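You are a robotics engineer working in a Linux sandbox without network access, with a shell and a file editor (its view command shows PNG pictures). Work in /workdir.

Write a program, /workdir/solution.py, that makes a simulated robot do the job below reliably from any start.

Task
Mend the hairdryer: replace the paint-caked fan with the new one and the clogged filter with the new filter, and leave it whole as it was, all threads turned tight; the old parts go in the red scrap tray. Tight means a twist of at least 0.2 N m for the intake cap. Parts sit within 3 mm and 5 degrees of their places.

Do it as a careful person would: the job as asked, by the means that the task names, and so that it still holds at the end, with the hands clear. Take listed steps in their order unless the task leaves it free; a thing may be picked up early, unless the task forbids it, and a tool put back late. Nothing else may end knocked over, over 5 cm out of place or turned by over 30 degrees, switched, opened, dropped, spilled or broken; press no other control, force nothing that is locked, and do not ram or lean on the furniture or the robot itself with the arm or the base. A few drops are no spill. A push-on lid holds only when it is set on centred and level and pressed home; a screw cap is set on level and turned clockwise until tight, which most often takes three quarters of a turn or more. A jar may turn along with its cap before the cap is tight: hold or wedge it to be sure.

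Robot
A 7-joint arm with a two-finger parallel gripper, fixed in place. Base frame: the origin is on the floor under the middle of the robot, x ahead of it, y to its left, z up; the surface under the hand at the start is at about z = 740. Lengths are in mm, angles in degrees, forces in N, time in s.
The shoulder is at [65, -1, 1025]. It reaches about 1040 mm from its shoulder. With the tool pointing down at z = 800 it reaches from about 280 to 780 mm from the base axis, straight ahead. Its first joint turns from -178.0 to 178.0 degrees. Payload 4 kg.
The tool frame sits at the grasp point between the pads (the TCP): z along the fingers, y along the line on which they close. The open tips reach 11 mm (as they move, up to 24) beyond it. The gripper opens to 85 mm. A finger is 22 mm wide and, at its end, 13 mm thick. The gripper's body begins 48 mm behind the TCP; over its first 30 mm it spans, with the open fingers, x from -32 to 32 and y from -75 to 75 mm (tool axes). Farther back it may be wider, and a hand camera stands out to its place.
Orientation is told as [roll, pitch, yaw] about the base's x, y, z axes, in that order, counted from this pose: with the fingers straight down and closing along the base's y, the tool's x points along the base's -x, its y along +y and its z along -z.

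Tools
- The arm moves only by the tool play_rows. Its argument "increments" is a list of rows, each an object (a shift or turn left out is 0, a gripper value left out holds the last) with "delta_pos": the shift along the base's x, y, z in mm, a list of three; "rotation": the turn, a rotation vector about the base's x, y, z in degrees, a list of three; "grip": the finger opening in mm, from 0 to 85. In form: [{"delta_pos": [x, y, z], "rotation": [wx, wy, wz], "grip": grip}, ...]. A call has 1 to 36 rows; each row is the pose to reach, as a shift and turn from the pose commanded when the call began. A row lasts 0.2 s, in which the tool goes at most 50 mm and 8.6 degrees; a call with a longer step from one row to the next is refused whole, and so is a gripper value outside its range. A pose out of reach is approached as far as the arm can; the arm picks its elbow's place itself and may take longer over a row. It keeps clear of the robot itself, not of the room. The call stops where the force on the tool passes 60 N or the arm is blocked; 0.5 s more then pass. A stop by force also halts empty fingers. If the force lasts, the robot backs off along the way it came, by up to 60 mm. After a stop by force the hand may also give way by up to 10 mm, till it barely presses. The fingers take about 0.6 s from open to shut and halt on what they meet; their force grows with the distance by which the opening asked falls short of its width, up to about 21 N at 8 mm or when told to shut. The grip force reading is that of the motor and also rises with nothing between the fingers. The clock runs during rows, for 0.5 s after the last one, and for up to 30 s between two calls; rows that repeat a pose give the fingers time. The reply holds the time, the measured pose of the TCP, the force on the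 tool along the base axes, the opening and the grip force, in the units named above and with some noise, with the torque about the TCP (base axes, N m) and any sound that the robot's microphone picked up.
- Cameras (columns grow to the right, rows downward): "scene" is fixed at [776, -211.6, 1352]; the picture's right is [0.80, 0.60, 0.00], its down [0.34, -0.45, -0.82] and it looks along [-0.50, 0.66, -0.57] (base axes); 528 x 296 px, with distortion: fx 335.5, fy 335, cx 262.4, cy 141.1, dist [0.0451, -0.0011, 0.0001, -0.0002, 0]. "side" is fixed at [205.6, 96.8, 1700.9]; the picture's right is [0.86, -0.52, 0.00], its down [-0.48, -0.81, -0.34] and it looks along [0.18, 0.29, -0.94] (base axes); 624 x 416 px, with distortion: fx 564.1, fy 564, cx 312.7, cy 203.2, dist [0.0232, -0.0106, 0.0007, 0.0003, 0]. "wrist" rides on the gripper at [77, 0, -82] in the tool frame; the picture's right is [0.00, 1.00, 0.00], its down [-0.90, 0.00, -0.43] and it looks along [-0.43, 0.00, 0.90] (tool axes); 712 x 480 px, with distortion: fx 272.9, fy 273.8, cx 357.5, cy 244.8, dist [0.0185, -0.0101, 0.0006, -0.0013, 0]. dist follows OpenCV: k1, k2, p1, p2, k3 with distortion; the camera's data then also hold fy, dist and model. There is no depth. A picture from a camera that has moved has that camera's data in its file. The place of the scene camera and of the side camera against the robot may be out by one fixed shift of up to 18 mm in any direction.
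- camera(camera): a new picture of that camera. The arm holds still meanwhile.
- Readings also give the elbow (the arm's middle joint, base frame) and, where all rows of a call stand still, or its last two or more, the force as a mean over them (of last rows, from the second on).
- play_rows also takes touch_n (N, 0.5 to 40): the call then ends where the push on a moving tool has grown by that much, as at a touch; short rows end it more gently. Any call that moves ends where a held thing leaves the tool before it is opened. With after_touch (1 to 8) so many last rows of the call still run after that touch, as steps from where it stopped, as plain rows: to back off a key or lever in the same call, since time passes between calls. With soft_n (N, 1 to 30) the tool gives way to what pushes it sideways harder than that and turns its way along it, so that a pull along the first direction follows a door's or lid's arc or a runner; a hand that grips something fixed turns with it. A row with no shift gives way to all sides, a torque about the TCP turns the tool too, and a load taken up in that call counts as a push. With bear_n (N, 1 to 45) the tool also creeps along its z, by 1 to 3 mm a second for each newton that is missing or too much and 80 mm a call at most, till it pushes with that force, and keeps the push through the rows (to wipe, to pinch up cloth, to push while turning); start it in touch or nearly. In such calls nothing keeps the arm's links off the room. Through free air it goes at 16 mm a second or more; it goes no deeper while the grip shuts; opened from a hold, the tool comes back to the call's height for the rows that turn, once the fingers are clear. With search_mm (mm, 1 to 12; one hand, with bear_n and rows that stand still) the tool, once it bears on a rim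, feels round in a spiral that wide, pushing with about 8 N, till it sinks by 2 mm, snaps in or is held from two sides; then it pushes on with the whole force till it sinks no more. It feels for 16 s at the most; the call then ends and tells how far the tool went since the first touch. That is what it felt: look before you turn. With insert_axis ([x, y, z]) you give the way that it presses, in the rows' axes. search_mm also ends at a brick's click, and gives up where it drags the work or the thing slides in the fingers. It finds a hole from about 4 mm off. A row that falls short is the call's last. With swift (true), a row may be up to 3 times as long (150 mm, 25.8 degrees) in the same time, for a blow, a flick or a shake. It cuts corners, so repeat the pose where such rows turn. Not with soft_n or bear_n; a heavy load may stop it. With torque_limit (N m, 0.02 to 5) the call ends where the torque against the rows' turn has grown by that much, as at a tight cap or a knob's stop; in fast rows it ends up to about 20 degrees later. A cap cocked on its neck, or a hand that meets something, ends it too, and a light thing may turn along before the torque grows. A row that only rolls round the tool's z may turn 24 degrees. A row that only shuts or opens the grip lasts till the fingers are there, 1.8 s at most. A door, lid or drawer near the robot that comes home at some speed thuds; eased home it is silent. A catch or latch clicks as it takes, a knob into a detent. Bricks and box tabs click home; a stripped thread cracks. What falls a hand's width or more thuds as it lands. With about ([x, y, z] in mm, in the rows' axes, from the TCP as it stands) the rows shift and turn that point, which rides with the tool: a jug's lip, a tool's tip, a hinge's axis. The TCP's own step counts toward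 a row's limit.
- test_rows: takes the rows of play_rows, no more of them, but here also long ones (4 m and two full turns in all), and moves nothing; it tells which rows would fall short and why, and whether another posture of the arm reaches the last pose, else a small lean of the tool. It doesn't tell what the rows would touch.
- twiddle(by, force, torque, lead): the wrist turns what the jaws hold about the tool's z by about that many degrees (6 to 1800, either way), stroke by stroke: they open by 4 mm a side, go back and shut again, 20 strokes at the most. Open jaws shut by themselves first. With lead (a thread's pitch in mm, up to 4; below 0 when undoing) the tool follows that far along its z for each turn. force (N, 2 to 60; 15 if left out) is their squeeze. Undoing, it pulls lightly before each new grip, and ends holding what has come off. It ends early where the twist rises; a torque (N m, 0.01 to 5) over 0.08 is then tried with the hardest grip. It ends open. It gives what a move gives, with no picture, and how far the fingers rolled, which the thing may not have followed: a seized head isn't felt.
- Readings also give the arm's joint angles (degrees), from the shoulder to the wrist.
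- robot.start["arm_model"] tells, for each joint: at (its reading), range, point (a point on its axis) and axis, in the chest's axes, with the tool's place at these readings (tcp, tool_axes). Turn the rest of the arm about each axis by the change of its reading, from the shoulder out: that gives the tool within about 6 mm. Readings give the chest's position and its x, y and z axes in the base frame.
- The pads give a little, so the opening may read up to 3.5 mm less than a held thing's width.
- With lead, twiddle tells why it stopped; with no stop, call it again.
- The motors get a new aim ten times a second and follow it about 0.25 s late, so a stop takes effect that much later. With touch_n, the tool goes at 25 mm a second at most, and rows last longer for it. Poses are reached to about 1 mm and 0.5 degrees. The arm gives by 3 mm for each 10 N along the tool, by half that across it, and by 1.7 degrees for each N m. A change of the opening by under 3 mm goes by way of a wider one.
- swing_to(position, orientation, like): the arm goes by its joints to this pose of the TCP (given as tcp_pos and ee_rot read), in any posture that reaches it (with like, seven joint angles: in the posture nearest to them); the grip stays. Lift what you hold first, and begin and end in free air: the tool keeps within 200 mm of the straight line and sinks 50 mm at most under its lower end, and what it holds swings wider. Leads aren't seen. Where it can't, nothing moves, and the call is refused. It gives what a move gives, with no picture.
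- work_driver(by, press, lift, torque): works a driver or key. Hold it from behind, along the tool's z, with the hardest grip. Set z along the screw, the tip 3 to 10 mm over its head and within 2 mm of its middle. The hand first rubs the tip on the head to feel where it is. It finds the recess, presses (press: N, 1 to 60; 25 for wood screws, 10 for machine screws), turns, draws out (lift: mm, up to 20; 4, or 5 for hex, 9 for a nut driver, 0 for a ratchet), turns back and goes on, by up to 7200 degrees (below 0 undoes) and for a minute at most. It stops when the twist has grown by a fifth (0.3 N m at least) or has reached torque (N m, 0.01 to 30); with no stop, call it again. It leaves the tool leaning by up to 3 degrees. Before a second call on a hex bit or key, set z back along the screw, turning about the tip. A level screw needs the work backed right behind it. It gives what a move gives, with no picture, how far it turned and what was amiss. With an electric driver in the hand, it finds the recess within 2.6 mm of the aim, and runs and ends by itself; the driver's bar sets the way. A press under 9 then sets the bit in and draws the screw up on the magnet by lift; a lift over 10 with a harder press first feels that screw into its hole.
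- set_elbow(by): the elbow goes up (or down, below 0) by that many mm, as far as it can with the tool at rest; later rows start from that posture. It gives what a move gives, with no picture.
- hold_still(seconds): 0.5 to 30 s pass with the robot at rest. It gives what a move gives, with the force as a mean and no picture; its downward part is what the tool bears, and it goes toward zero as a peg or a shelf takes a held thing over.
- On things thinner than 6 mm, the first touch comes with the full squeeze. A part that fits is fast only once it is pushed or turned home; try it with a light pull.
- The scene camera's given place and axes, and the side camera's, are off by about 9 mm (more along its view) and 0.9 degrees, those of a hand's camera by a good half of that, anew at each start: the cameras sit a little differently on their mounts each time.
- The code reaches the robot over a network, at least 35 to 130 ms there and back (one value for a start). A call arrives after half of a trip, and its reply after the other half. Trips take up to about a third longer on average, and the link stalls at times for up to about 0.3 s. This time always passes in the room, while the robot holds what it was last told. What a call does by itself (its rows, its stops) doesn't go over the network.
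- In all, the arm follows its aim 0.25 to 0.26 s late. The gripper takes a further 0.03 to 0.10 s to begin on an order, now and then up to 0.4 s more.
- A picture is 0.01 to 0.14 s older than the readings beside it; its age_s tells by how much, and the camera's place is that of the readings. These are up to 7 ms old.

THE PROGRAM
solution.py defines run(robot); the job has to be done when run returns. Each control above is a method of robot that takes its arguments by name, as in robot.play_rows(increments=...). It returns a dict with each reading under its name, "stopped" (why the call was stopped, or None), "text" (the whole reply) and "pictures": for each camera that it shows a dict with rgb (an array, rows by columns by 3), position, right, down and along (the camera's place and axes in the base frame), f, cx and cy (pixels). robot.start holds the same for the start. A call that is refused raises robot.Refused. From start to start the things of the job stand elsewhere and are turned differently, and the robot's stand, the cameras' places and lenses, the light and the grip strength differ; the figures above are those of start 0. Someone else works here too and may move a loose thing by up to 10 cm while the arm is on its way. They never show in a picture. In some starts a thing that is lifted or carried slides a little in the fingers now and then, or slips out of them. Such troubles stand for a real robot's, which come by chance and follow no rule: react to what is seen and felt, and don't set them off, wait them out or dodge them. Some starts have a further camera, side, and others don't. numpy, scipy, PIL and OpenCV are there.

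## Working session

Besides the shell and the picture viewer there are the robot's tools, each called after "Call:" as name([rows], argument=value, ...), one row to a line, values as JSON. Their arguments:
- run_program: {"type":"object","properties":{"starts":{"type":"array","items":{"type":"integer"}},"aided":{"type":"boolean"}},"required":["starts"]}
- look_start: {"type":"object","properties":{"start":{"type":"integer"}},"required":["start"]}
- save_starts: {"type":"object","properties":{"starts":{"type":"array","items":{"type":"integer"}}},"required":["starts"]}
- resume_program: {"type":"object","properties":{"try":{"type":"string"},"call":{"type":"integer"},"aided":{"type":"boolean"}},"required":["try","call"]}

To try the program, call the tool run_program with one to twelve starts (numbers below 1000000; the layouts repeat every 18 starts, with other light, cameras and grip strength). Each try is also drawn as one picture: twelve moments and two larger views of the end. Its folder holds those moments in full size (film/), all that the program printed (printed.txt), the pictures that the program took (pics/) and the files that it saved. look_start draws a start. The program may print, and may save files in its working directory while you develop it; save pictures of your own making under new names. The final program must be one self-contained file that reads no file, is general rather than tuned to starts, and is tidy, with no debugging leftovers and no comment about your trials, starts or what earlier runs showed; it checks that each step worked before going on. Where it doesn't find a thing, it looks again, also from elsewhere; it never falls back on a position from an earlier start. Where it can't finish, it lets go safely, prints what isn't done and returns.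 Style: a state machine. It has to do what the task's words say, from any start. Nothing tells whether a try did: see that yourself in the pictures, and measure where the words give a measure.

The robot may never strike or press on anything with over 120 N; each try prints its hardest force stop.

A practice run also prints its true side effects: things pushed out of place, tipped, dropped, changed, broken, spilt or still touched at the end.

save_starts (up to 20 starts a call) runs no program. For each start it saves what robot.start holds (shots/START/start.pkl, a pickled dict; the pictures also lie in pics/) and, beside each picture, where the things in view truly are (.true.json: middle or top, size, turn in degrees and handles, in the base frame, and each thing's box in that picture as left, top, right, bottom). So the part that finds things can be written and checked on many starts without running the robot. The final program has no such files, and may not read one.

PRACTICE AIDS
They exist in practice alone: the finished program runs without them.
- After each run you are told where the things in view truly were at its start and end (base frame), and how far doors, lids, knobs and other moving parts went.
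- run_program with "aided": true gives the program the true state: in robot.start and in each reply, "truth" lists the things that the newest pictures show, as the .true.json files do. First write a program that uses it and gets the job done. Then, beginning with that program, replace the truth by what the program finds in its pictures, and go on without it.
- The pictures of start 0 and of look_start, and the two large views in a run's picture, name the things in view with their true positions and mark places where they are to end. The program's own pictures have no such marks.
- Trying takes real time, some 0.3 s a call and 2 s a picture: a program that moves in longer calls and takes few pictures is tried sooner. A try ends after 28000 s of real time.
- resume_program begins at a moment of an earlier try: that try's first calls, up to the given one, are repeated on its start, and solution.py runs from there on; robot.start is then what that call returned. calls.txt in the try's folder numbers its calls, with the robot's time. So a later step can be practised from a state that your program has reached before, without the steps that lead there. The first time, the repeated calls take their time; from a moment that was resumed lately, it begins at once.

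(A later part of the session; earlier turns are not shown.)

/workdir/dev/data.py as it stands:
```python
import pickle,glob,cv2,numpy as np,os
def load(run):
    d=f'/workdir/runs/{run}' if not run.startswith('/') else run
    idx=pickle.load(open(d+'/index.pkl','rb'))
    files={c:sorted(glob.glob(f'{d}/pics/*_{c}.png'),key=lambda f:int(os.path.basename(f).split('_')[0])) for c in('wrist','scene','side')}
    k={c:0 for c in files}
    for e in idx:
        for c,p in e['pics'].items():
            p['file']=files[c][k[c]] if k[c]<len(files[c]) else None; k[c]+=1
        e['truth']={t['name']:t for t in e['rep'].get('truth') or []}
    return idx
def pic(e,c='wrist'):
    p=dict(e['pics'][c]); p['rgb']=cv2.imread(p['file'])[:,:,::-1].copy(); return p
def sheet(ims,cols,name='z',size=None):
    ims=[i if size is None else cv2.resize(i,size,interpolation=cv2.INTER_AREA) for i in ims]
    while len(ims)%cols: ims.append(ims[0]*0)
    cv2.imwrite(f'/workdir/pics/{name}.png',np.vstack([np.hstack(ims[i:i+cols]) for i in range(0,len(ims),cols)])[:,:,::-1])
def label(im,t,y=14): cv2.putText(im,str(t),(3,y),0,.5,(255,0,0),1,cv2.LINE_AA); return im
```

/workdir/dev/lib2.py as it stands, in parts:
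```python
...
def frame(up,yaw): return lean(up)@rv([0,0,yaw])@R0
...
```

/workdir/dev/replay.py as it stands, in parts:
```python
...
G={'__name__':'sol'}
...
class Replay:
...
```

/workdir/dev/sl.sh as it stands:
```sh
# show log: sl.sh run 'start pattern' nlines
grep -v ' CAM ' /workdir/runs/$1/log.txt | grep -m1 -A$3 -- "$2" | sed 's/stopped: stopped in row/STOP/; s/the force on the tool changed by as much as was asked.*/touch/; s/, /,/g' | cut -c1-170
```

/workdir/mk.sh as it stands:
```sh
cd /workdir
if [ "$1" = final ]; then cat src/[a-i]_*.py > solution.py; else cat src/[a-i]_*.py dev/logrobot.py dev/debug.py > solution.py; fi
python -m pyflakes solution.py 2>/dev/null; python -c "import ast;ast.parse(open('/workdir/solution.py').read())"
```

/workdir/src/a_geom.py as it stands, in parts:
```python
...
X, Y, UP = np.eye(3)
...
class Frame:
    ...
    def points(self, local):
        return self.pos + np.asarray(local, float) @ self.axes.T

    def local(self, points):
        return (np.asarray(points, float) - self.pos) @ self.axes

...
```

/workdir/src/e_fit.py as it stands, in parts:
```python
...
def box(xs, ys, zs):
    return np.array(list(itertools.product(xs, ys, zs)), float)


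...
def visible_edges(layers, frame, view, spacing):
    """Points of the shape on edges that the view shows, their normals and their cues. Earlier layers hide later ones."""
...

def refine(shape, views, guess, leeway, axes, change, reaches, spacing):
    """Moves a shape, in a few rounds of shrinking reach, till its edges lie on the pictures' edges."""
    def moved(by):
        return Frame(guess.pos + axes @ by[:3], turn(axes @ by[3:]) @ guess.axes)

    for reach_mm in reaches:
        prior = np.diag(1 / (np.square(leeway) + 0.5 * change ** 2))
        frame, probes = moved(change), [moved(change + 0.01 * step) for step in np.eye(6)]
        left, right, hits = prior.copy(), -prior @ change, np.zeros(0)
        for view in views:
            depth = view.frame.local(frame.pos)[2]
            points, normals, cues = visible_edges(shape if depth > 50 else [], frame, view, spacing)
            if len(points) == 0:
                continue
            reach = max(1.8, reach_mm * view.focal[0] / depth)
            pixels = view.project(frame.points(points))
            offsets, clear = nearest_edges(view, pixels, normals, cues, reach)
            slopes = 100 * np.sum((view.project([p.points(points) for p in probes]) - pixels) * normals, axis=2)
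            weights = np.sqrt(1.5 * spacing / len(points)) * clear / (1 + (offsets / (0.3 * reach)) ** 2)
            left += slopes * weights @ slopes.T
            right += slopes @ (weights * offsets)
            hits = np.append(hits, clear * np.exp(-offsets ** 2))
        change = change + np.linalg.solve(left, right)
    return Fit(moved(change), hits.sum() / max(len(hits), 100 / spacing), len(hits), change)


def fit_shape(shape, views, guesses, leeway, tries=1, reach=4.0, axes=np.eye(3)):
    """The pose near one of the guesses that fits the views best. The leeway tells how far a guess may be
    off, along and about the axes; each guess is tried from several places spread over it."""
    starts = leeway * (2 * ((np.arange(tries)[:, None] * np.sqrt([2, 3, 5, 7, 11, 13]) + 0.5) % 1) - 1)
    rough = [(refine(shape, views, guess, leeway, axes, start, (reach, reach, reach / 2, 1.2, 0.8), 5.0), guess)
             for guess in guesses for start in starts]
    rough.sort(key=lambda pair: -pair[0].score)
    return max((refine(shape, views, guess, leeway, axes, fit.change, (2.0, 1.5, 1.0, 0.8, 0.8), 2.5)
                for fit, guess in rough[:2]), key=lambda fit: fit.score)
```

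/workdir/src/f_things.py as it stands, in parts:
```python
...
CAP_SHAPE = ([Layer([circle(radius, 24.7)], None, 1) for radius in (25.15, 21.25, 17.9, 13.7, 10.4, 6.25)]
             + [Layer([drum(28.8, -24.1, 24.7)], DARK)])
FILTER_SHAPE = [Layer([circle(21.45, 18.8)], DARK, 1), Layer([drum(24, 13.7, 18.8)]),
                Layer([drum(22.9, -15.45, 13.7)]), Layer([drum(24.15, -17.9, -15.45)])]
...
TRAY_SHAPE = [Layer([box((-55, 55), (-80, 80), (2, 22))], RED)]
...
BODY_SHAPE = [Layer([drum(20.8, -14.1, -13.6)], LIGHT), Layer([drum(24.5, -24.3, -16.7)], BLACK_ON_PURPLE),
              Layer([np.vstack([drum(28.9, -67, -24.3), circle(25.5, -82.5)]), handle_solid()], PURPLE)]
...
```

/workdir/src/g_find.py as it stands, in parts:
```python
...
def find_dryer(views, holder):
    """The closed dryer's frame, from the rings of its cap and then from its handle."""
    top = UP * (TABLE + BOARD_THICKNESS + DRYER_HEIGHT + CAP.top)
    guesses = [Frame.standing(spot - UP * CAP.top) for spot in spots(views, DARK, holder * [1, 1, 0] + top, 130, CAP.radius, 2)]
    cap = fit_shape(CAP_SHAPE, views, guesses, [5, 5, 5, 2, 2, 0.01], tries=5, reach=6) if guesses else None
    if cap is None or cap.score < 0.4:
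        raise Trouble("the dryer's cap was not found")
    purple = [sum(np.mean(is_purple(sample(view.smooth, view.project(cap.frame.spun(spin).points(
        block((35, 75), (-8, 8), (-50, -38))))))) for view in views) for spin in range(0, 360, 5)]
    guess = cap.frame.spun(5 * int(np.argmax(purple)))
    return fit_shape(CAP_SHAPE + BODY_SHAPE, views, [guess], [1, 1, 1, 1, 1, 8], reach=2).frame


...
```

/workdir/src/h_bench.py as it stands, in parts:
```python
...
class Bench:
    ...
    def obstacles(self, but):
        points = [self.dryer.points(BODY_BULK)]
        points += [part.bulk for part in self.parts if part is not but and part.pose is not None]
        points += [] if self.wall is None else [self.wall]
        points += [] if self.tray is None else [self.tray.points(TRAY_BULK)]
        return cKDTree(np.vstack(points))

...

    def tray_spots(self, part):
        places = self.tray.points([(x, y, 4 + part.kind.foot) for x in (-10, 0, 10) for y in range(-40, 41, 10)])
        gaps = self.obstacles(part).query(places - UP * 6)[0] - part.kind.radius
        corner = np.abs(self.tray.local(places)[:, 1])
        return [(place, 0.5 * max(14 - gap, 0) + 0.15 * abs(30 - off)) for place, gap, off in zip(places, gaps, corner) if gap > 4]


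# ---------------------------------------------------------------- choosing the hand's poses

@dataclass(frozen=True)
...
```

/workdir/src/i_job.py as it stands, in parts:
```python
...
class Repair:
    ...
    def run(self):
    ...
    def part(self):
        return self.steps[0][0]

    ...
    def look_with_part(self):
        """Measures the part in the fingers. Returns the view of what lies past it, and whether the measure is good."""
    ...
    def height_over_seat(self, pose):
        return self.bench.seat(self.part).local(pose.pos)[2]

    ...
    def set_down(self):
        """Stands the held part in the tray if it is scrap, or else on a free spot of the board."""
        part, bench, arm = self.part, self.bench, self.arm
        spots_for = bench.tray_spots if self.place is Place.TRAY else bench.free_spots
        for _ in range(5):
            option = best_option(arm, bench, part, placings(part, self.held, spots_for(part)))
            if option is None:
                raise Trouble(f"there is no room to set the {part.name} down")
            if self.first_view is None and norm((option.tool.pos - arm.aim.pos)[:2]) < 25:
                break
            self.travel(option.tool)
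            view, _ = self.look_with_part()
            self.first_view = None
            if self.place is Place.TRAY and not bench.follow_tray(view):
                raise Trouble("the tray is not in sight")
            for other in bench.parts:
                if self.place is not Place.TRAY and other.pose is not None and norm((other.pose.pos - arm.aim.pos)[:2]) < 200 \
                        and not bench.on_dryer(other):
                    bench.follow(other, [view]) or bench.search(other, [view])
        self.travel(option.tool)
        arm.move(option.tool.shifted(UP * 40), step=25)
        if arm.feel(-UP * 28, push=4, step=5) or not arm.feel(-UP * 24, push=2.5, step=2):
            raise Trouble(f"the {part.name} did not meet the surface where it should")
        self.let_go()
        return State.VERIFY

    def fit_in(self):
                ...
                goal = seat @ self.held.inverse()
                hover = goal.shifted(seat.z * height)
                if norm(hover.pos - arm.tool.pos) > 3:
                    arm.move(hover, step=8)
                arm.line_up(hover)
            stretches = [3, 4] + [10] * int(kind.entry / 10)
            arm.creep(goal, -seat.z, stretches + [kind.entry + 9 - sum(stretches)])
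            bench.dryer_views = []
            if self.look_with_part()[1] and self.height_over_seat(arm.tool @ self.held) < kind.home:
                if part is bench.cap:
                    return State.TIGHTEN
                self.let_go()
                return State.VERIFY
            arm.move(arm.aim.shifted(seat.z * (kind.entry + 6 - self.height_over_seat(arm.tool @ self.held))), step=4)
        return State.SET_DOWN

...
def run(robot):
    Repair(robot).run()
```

View /workdir/pics/z.png

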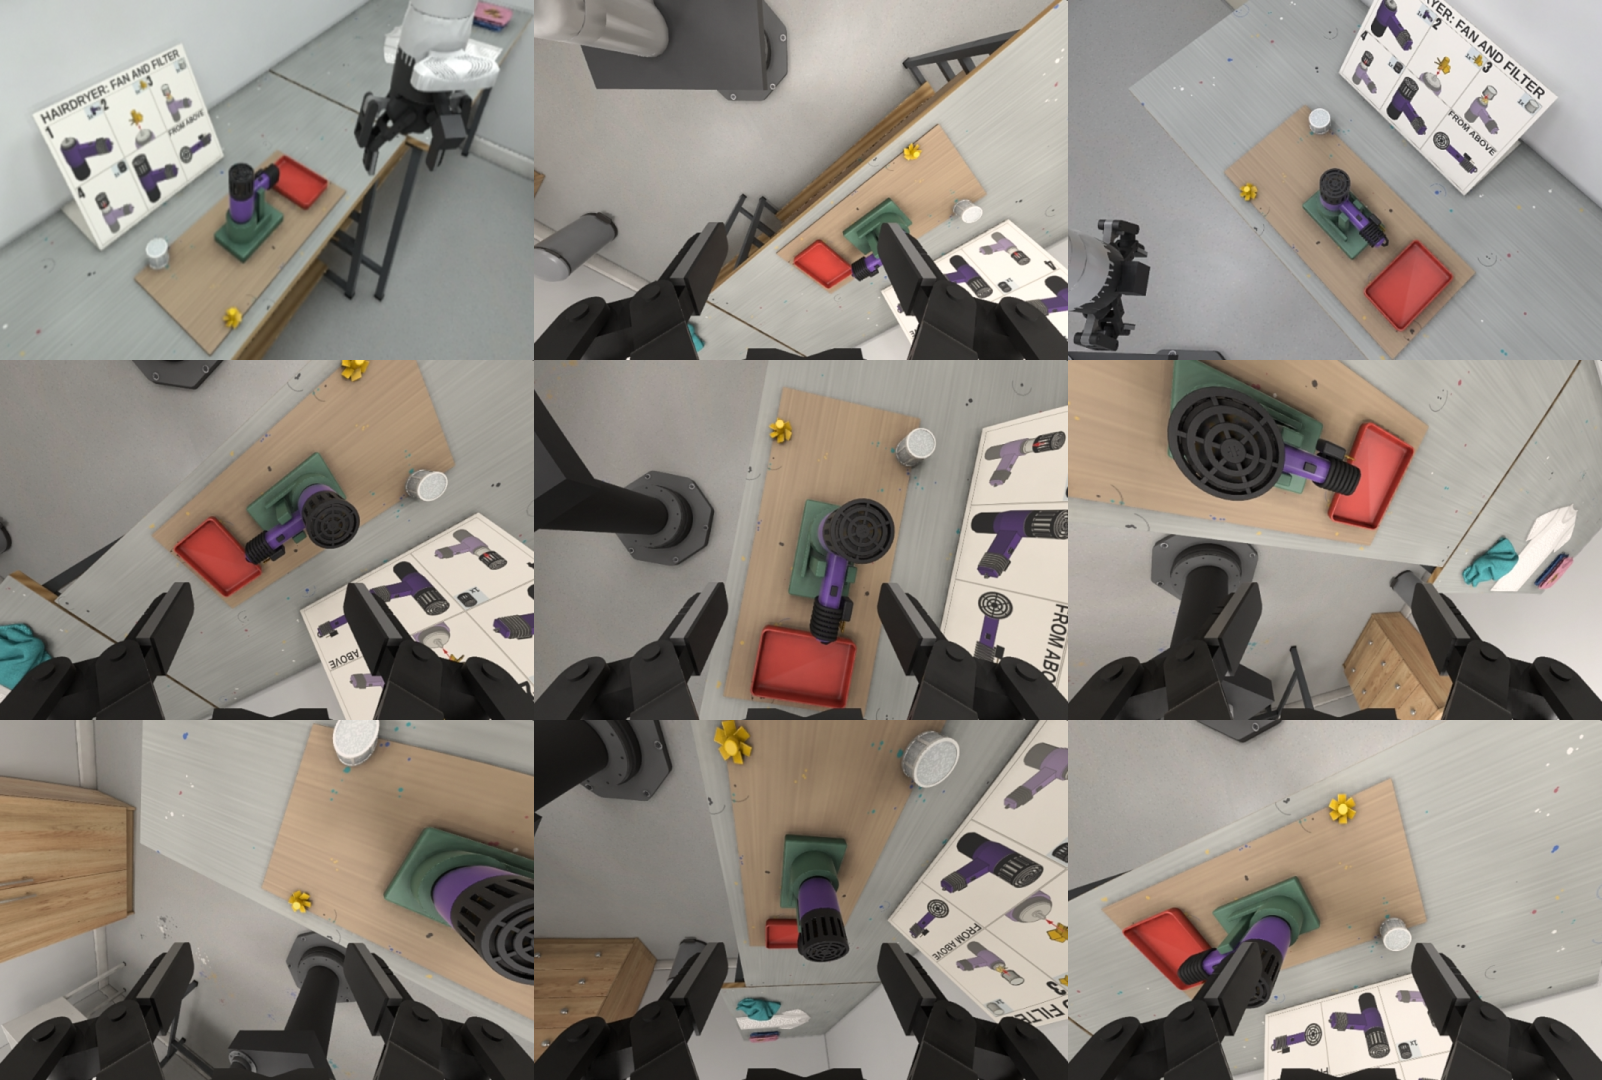

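```bash
cd /workdir/dev && cat >> replay.py <<'E'
def collect(run,upto=9999):
    """replays a run and returns all its fit_shape calls"""
    rob=Replay(run,upto); R=Repair(rob); fs=G['fit_shape']; out=[]
    def name(shape):
        if shape is TRAY_SHAPE: return 'tray'
        if shape is CAP_SHAPE: return 'intake cap'
        if shape is FILTER_SHAPE: return 'new filter'
        for p in (R.bench.parts if R.bench else []):
            if shape is p.shape: return p.name
        return 'dryer' if shape[-1] is BODY_SHAPE[-1] else 'new fan'
    def rec(shape,views,*a,**k):
        f=fs(shape,views,*a,**k); fr=sys._getframe(1)
        while fr.f_code.co_name.startswith('<'): fr=fr.f_back
        out.append(dict(run=run,n=rob.n,name=name(shape),where=fr.f_code.co_name,shape=shape,views=list(views),a=a,k=k,fit=f,truth=rob.truth.get(name(shape)))); return f
    G['fit_shape']=rec
    try: R.run()
    except Stop: pass
    G['fit_shape']=fs
    return out,R
E
cat > t14.py <<'E'
from replay import *
src=open('/workdir/src/e_fit.py').read()
alt=dict(G); exec(src[src.index('def refine'):].replace("visible_edges(shape if depth > 50 else [], frame","visible_edges([l for l in shape if not l.marking or reach_mm<=2.0] if depth > 50 else [], frame"),alt)
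for s in range(1,7):
    out,R=collect(f'014_start{s}')
    for o in out:
        if any(l.marking for l in o['shape']):
            f=alt['fit_shape'](o['shape'],o['views'],*o['a'],**o['k'])
            if abs(f.score-o['fit'].score)>.03 and max(f.score,o['fit'].score)>.3 or (.3<f.score<.6): print(s,o['n'],o['name'],o['where'],'%.2f -> %.2f'%(o['fit'].score,f.score),f.frame.pos,o['truth'] and o['truth']['centre'])
E
OMP_NUM_THREADS=1 python t14.py
```

```text
Trouble in SURVEY: the dryer's cap was not found
Trouble in SURVEY: the dryer's cap was not found
The dryer has its new fan and filter, its cap is tight, and the old parts lie in the tray.
1 12 intake cap find_dryer 0.38 -> 0.65 [485.83 522.83 900.95] [485.0, 523.0, 901.0]
1 28 intake cap find_dryer 0.37 -> 0.71 [486.38 523.24 901.45] [485.0, 523.0, 901.0]
1 140 new filter follow 0.75 -> 0.57 [443.26 725.73 763.74] [443.0, 726.0, 764.0]
1 140 new filter follow 0.56 -> 0.51 [445.59 728.57 759.98] [443.0, 726.0, 764.0]
1 189 intake cap look_with_part 0.65 -> 0.53 [484.34 522.7  906.86] [485.0, 522.0, 905.0]
The dryer has its new fan and filter, its cap is tight, and the old parts lie in the tray.
2 12 dryer find_dryer 0.60 -> 0.60 [307.75 488.55 899.52] None
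2 12 new filter search 0.57 -> 0.57 [257.84 595.46 764.83] [260.0, 595.0, 764.0]
2 117 new filter look_with_part 0.78 -> 0.56 [308.71 484.35 959.23] [310.0, 485.0, 963.0]
2 123 new filter look_with_part 0.79 -> 0.55 [307.86 487.1  921.  ] [309.0, 487.0, 924.0]
2 131 new filter look_with_part 0.79 -> 0.55 [308.62 487.28 900.25] [310.0, 487.0, 903.0]
Trouble in SET_DOWN: there is no room to set the paint-caked fan down
Trouble in SET_DOWN: there is no room to set the paint-caked fan down
Trouble in SET_DOWN: there is no room to set the paint-caked fan down
Trouble in SET_DOWN: there is no room to set the paint-caked fan down
Trouble in SET_DOWN: there is no room to set the paint-caked fan down
Trouble in SET_DOWN: there is no room to set the paint-caked fan down
Trouble in SET_DOWN: there is no room to set the paint-caked fan down
Not done: paint-caked fan to the tray, new fan to the dryer, new filter to the dryer, intake cap to the dryer
The dryer has its new fan and filter, its cap is tight, and the old parts lie in the tray.
4 12 new filter search 0.59 -> 0.59 [202.94 585.51 764.55] [204.0, 587.0, 764.0]
4 24 new filter follow 0.59 -> 0.59 [202.82 586.08 764.31] [204.0, 587.0, 764.0]
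4 107 new filter follow 0.73 -> 0.70 [202.66 585.35 763.25] [204.0, 587.0, 764.0]
4 114 new filter follow 0.71 -> 0.48 [202.37 585.82 762.06] [204.0, 587.0, 764.0]
4 163 intake cap look_with_part 0.58 -> 0.34 [307.71 416.46 902.03] [308.0, 417.0, 905.0]
The dryer has its new fan and filter, its cap is tight, and the old parts lie in the tray.
5 114 new filter follow 0.81 -> 0.64 [347.47 475.21 763.5 ] [349.0, 477.0, 764.0]
5 119 new filter follow 0.77 -> 0.49 [345.89 474.18 761.84] [349.0, 477.0, 764.0]
The dryer has its new fan and filter, its cap is tight, and the old parts lie in the tray.
6 111 new filter search 0.55 -> 0.45 [212.22 490.51 758.62] [218.0, 493.0, 764.0]
6 114 new filter search 0.59 -> 0.59 [213.69 528.63 764.63] [217.0, 531.0, 764.0]
6 116 new filter follow 0.44 -> 0.47 [214.6  529.33 763.9 ] [217.0, 531.0, 764.0]
6 119 new filter follow 0.45 -> 0.38 [209.18 528.64 757.8 ] [217.0, 531.0, 764.0]
6 119 new filter follow 0.61 -> 0.48 [215.06 530.32 763.83] [217.0, 531.0, 764.0]
6 123 new filter follow 0.57 -> 0.38 [215.44 530.66 762.51] [217.0, 531.0, 764.0]
6 128 new filter look_with_part 0.76 -> 0.54 [341.14 379.23 960.23] [344.0, 379.0, 963.0]
6 134 new filter look_with_part 0.79 -> 0.57 [341.9  380.38 921.95] [344.0, 380.0, 925.0]
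6 143 new filter look_with_part 0.79 -> 0.56 [341.66 381.1  900.59] [344.0, 381.0, 903.0]
```

```bash
cd /workdir && sh dev/sl.sh 014_start6 '== LOCATE new filter' 50 | grep -v ' play '; for s in 1 2 3 4 5 6; do grep 'fit ' runs/014_start$s/log.txt | awk '{for(i=1;i<=NF;i++) if($i ~ /^v[0-9]$/){ if($(i+1)<0.6 && $2!="search" && $2!="find_tray") print}}' | cut -c1-150; done; grep -h 'height' runs/014_start*/log.txt | awk '{printf "%s ", $2}'
```

```text
== LOCATE new filter call 106 cpu 40
    fit follow new filter v1 0.65 125 [214.9 440.5 763.2] tilt 10.7 ch [-1.3 -3.6 -0.7 -9.   5.4 -0. ] TRUE [218.0,444.0,764.0] 0
== GRASP new filter call 108 cpu 41
    fit follow new filter v1 0.08 305 [217.4 437.9 763.2] tilt 19.4 ch [ 2.5 -2.6  0.  -9.2  0.3  0. ] TRUE [218.0,493.0,764.0] 0
    fit search new filter v1 0.55 389 [215.  491.1 762.8] tilt 3.3 ch [ 4.8  3.1 -1.9 -0.9  3.1  0. ] TRUE [218.0,493.0,764.0] 0
== LOCATE new filter call 111 cpu 43
    fit follow new filter v1 0.03 167 [215.5 488.5 763. ] tilt 3.5 ch [ 0.5 -2.6  0.1  2.8 -0.1 -0. ] TRUE [217.0,531.0,764.0] 0
    fit search new filter v1 0.59 137 [213.6 529.1 764.6] tilt 8.0 ch [-1.6  3.6 -0.1 -2.5  7.6 -0. ] TRUE [217.0,531.0,764.0] 0
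== LOCATE new filter call 114 cpu 46
    fit follow new filter v1 0.44 130 [211.9 529.2 763.9] tilt 13.2 ch [-1.8  0.1 -0.7 -0.9  5.2  0. ] TRUE [217.0,531.0,764.0] 0
== GRASP new filter call 116 cpu 47
    fit follow new filter v1 0.45 321 [213.  530.  761.9] tilt 3.1 ch [ 1.1  0.7 -2.   2.2 -9.9  0. ] TRUE [217.0,531.0,764.0] 0
    fit follow new filter v2 0.61 505 [215.4 530.3 763.8] tilt 0.4 ch [ 2.4  0.4  1.9  1.  -2.5  0. ] TRUE [217.0,531.0,764.0] 0
    fit follow new filter v1 0.57 443 [215.9 530.4 764.3] tilt 0.2 ch [ 0.5  0.   0.5  0.1 -0.5 -0. ] TRUE [217.0,531.0,764.0] 0
== LIFT new filter call 124 cpu 50
== FIT_IN new filter call 125 cpu 50
    fit look_with_part new filter v1 0.76 345 [342.3 378.8 962.7] tilt 1.8 ch [ 0.2  0.1  0.1 -0.1  0.1  0. ] TRUE [344.0,379.0,963.0] 2
    fit follow_dryer dryer v1 0.77 230 [342.5 380.6 900.7] tilt 1.9 ch [-0.1  0.1  0.   0.   0.  -0.1] 
    fit follow_dryer dryer v2 0.77 484 [342.6 380.6 900.8] tilt 1.9 ch [ 0.1 -0.1  0.1  0.  -0.   0. ] 
    fit look_with_part new filter v1 0.79 345 [343.  380.  924.3] tilt 1.8 ch [ 0. -0. -0.  0.  0.  0.] TRUE [344.0,380.0,925.0] 2
    fit follow_dryer dryer v1 0.73 233 [342.7 380.9 900.8] tilt 1.9 ch [0.1 0.4 0.  0.  0.  0. ] 
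    fit follow_dryer dryer v3 0.73 718 [342.7 380.6 900.9] tilt 1.9 ch [-0.  -0.3  0.1  0.  -0.   0.1] 
    fit look_with_part new filter v1 0.79 345 [342.9 380.7 903. ] tilt 1.8 ch [ 0.1 -0.  -0.1  0.   0.1  0. ] TRUE [344.0,381.0,903.0] 2
    fit find_dryer ? v6 0.38 2369 [487.1 523.6 899.6] tilt 5.4 ch [-1.4 -0.9 -0.6 -2.6  4.8  0. ] 
    fit find_dryer ? v6 0.37 1906 [486.9 524.2 901.5] tilt 3.9 ch [-1.6 -0.8  1.3 -3.4  1.9  0. ] 
    fit find_on_dryer paint-caked fan v1 0.58 98 [484.8 523.1 903.1] tilt 1.9 ch [-0.   0.2  0.1  0.1 -0.  -0.5] TRUE [486.0, 523.0, 904.0] 2
    fit follow new filter v2 0.56 550 [442.8 725.4 763.7] tilt 0.2 ch [ 0.3  0.2 -0.3  0.  -0.1  0. ] TRUE [443.0, 726.0, 764.0] 0
    fit find_dryer ? v6 0.59 2386 [307.9 488.6 899.4] tilt 1.9 ch [ 0.9  0.1 -0.8  1.6  1.1  0. ] 
    fit follow new filter v1 0.59 130 [202.8 586.1 764.3] tilt 2.0 ch [ 0.1  0.5 -0.3 -1.8 -0.8  0. ] TRUE [204.0, 587.0, 764.0] 0
    fit look_with_part intake cap v1 0.58 492 [308.  416.7 905. ] tilt 2.1 ch [ 1.   0.  -0.3 -0.1  1.  -0. ] TRUE [308.0, 417.0, 905.0] 2
    fit follow new fan v1 0.00 0 [154.9 469.3 758.2] tilt 15.4 ch [0. 0. 0. 0. 0. 0.] TRUE [154.0, 471.0, 757.0] 15
    fit follow new filter v1 0.08 305 [217.4 437.9 763.2] tilt 19.4 ch [ 2.5 -2.6  0.  -9.2  0.3  0. ] TRUE [218.0, 493.0, 764.0] 0
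    fit follow new filter v1 0.03 167 [215.5 488.5 763. ] tilt 3.5 ch [ 0.5 -2.6  0.1  2.8 -0.1 -0. ] TRUE [217.0, 531.0, 764.0] 0
    fit follow new filter v1 0.44 130 [211.9 529.2 763.9] tilt 13.2 ch [-1.8  0.1 -0.7 -0.9  5.2  0. ] TRUE [217.0, 531.0, 764.0] 0
    fit follow new filter v1 0.45 321 [213.  530.  761.9] tilt 3.1 ch [ 1.1  0.7 -2.   2.2 -9.9  0. ] TRUE [217.0, 531.0, 764.0] 0
    fit follow new filter v1 0.57 443 [215.9 530.4 764.3] tilt 0.2 ch [ 0.5  0.   0.5  0.1 -0.5 -0. ] TRUE [217.0, 531.0, 764.0] 0
0.0 10.1 0.0 -0.1 0.0 0.1 0.4 0.4 -0.6 0.1 4.8 -0.5 0.0 11.6 -0.0 -0.3 -0.0 -0.0 -0.2 -0.4 -0.4 -0.2 7.9 0.0 0.0 9.9 -0.0 -0.3 -0.0 0.1 0.0 9.9 0.0 -0.2 0.0 -0.1 -0.1 0.5 0.0 0.0 4.6 -0.3 0.0 10.5 -0.0 -0.7 0.0 -0.0 0.0 0.3 -1.0 -0.4 4.2 0.1 -0.0 9.9 -0.0 -0.7 -0.0 -0.0 0.6 0.3 -0.8 -0.8 4.4 -0.0 
```

```bash
cd /workdir && python - <<'E'
s=open('src/e_fit.py').read()
old=s[s.index("def fit_shape"):]
new='''def fit_shape(shape, views, guesses, leeway, tries=1, reach=4.0, axes=np.eye(3)):
    """The pose near one of the guesses that fits the views best. The leeway tells how far a guess may be
    off, along and about the axes; each guess is tried from several places spread over it. As close-set
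    markings can be mistaken for each other, every other try begins without them."""
    starts = leeway * (2 * ((np.arange(tries)[:, None] * np.sqrt([2, 3, 5, 7, 11, 13]) + 0.5) % 1) - 1)
    variants = itertools.cycle([shape, [layer for layer in shape if not (layer.marking and layer.cue is None)]])
    rough = []
    for guess, (start, variant) in itertools.product(guesses, zip(starts, variants)):
        change = refine(variant, views, guess, leeway, axes, start, (reach, reach, reach / 2), 5.0).change
        rough.append((refine(shape, views, guess, leeway, axes, change, (1.2, 0.8), 5.0), guess))
    rough.sort(key=lambda pair: -pair[0].score)
    return max((refine(shape, views, guess, leeway, axes, fit.change, (2.0, 1.5, 1.0, 0.8, 0.8), 2.5)
                for fit, guess in rough[:2]), key=lambda fit: fit.score)


'''
open('/tmp/e_fit_new.py','w').write(s.replace(old,new))
t=open('dev/t14.py').read()
t=t.replace("/workdir/src/e_fit.py","/tmp/e_fit_new.py").replace('''.replace("visible_edges(shape if depth > 50 else [], frame","visible_edges([l for l in shape if not l.marking or reach_mm<=2.0] if depth > 50 else [], frame")''','').replace("if any(l.marking for l in o['shape'])","if any(l.marking and l.cue is None for l in o['shape'])")
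open('dev/t14.py','w').write(t)
E
cd dev; OMP_NUM_THREADS=1 python t14.py | grep '^[0-9]'
```

```text
1 12 intake cap find_dryer 0.38 -> 0.38 [487.07 523.62 899.57] [485.0, 523.0, 901.0]
1 28 intake cap find_dryer 0.37 -> 0.39 [487.87 523.78 899.78] [485.0, 523.0, 901.0]
2 12 intake cap find_dryer 0.59 -> 0.59 [307.86 488.62 899.38] [309.0, 488.0, 901.0]
2 12 dryer find_dryer 0.60 -> 0.60 [307.75 488.55 899.52] None
4 163 intake cap look_with_part 0.58 -> 0.58 [308.02 416.7  905.05] [308.0, 417.0, 905.0]
```

```bash
cd /workdir/dev && cat > t15.py <<'E'
from replay import *
calls=[]
for s,u in ((1,29),(2,13),(3,13),(4,13),(5,13),(6,13)):
    out,R=collect(f'014_start{s}',u); calls+=[o for o in out if o['where']=='find_dryer' and o['name']=='intake cap']
leeway=np.array([5,5,5,2,2,.01])
starts = leeway * (2 * ((np.arange(10)[:, None] * np.sqrt([2, 3, 5, 7, 11, 13]) + 0.5) % 1) - 1)
for o in calls:
    g=o['a'][0][0]; print(o['run'],o['n'],[x.pos for x in o['a'][0]],o['truth']['centre'])
    for nm,var,lw in (('full',CAP_SHAPE,leeway),('plain',CAP_SHAPE[-1:],leeway),('plain stiff',CAP_SHAPE[-1:],np.array([5,5,2,.3,.3,.01]))):
        sc=[]
        for st in starts:
            c=refine(var,o['views'],g,lw,np.eye(3),st*lw/leeway,(6,6,3),5.).change
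            sc.append(refine(CAP_SHAPE,o['views'],g,leeway,np.eye(3),c,(1.2,.8,2,1.5,1,.8),5.).score)
        print('  ',nm,np.array(sc))
E
OMP_NUM_THREADS=1 python t15.py
```

```text
Trouble in SURVEY: the dryer's cap was not found
Trouble in SURVEY: the dryer's cap was not found
014_start1 12 [array([488.5, 524.5, 900.2]), array([541. , 452. , 900.2])] [485.0, 523.0, 901.0]
   full [0.38 0.27 0.27 0.31 0.33 0.35 0.23 0.38 0.35 0.64]
   plain [0.59 0.33 0.27 0.35 0.64 0.64 0.26 0.4  0.35 0.64]
   plain stiff [0.64 0.35 0.35 0.36 0.64 0.64 0.26 0.48 0.35 0.64]
014_start1 28 [array([488.5, 525. , 900.2]), array([538.5, 457.5, 900.2])] [485.0, 523.0, 901.0]
   full [0.37 0.31 0.32 0.32 0.35 0.68 0.24 0.39 0.39 0.72]
   plain [0.71 0.33 0.4  0.39 0.72 0.72 0.29 0.36 0.4  0.72]
   plain stiff [0.72 0.34 0.37 0.37 0.72 0.72 0.27 0.71 0.43 0.72]
014_start2 12 [array([307. , 488.5, 900.2]), array([372. , 553.5, 900.2])] [309.0, 488.0, 901.0]
   full [0.59 0.28 0.27 0.47 0.39 0.32 0.25 0.33 0.59 0.35]
   plain [0.61 0.3  0.34 0.43 0.28 0.6  0.31 0.55 0.61 0.41]
   plain stiff [0.59 0.3  0.31 0.58 0.55 0.59 0.32 0.58 0.59 0.54]
014_start3 12 [array([344. , 454.5, 900.2]), array([396.5, 372. , 900.2])] [344.0, 452.0, 901.0]
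   full [0.71 0.34 0.29 0.39 0.38 0.71 0.28 0.37 0.71 0.38]
   plain [0.71 0.37 0.37 0.44 0.71 0.71 0.28 0.69 0.71 0.71]
   plain stiff [0.71 0.66 0.36 0.71 0.71 0.71 0.33 0.71 0.71 0.71]
014_start4 12 [array([307.5, 417. , 900.2]), array([392.5, 492. , 900.2])] [309.0, 417.0, 901.0]
   full [0.73 0.35 0.28 0.35 0.38 0.35 0.26 0.31 0.73 0.36]
   plain [0.73 0.38 0.32 0.34 0.73 0.73 0.34 0.69 0.73 0.31]
   plain stiff [0.73 0.35 0.29 0.36 0.73 0.73 0.34 0.73 0.73 0.42]
014_start5 12 [array([379.5, 345.5, 900.2]), array([284.5, 225.5, 900.2])] [379.0, 346.0, 901.0]
   full [0.75 0.36 0.35 0.37 0.34 0.32 0.26 0.31 0.37 0.34]
   plain [0.75 0.39 0.36 0.37 0.75 0.33 0.25 0.75 0.38 0.33]
   plain stiff [0.75 0.37 0.31 0.37 0.75 0.75 0.28 0.75 0.36 0.33]
014_start6 12 [array([344.5, 382. , 900.2]), array([252. , 244.5, 900.2])] [344.0, 382.0, 901.0]
   full [0.76 0.32 0.3  0.38 0.32 0.33 0.25 0.36 0.37 0.37]
   plain [0.76 0.36 0.33 0.39 0.76 0.76 0.31 0.36 0.39 0.76]
   plain stiff [0.76 0.36 0.34 0.38 0.76 0.76 0.34 0.76 0.35 0.76]
```

```bash
cd /workdir && python - <<'E'
s=open('/tmp/e_fit_new.py').read()
s=s.replace('''As close-set
    markings can be mistaken for each other, every other try begins without them."""''','''Close-set
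    markings can be mistaken for each other, so a shape that has them is also tried from its outline alone."""''')
s=s.replace('''    variants = itertools.cycle([shape, [layer for layer in shape if not (layer.marking and layer.cue is None)]])
    rough = []
    for guess, (start, variant) in itertools.product(guesses, zip(starts, variants)):
''','''    outline = [layer for layer in shape if not layer.marking]
    rough = []
    for guess, start, variant in itertools.product(guesses, starts, [shape, outline][:1 + (len(shape) - len(outline) > 1)]):
''')
open('src/e_fit.py','w').write(s)
s=open('src/g_find.py').read()
s=s.replace("[5, 5, 5, 2, 2, 0.01], tries=5, reach=6)","[4, 4, 3, 2, 2, 0.01], tries=8, reach=5)").replace("cap.score < 0.4:","cap.score < 0.48:")
open('src/g_find.py','w').write(s)
s=open('src/h_bench.py').read()
old=s[s.index("    def tray_spots"):s.index("# ---------------------------------------------------------------- choosing")]
new='''    def tray_spots(self, part):
        """Places in the tray where the part can stand, each with a cost. The ends come first, to leave room for another."""
        places = self.tray.points(box(range(-20, 21, 10), range(-50, 51, 10), [4 + part.kind.foot]))
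        gaps = self.obstacles(part).query(places - UP * 6)[0] - part.kind.radius
        costs = 0.5 * np.maximum(14 - gaps, 0) + 0.7 * np.maximum(30 - np.abs(self.tray.local(places)[:, 1]), 0)
        return [(places[i], costs[i]) for i in np.argsort(costs) if gaps[i] > 3][:20]


'''
open('src/h_bench.py','w').write(s.replace(old,new))
s=open('src/i_job.py').read()
s=s.replace('''            if self.look_with_part()[1] and self.height_over_seat(arm.tool @ self.held) < kind.home:''','''            self.look_with_part()
            if self.height_over_seat(arm.tool @ self.held) < kind.home:''')
open('src/i_job.py','w').write(s)
E
sh mk.sh
```

```text
(no output)
```

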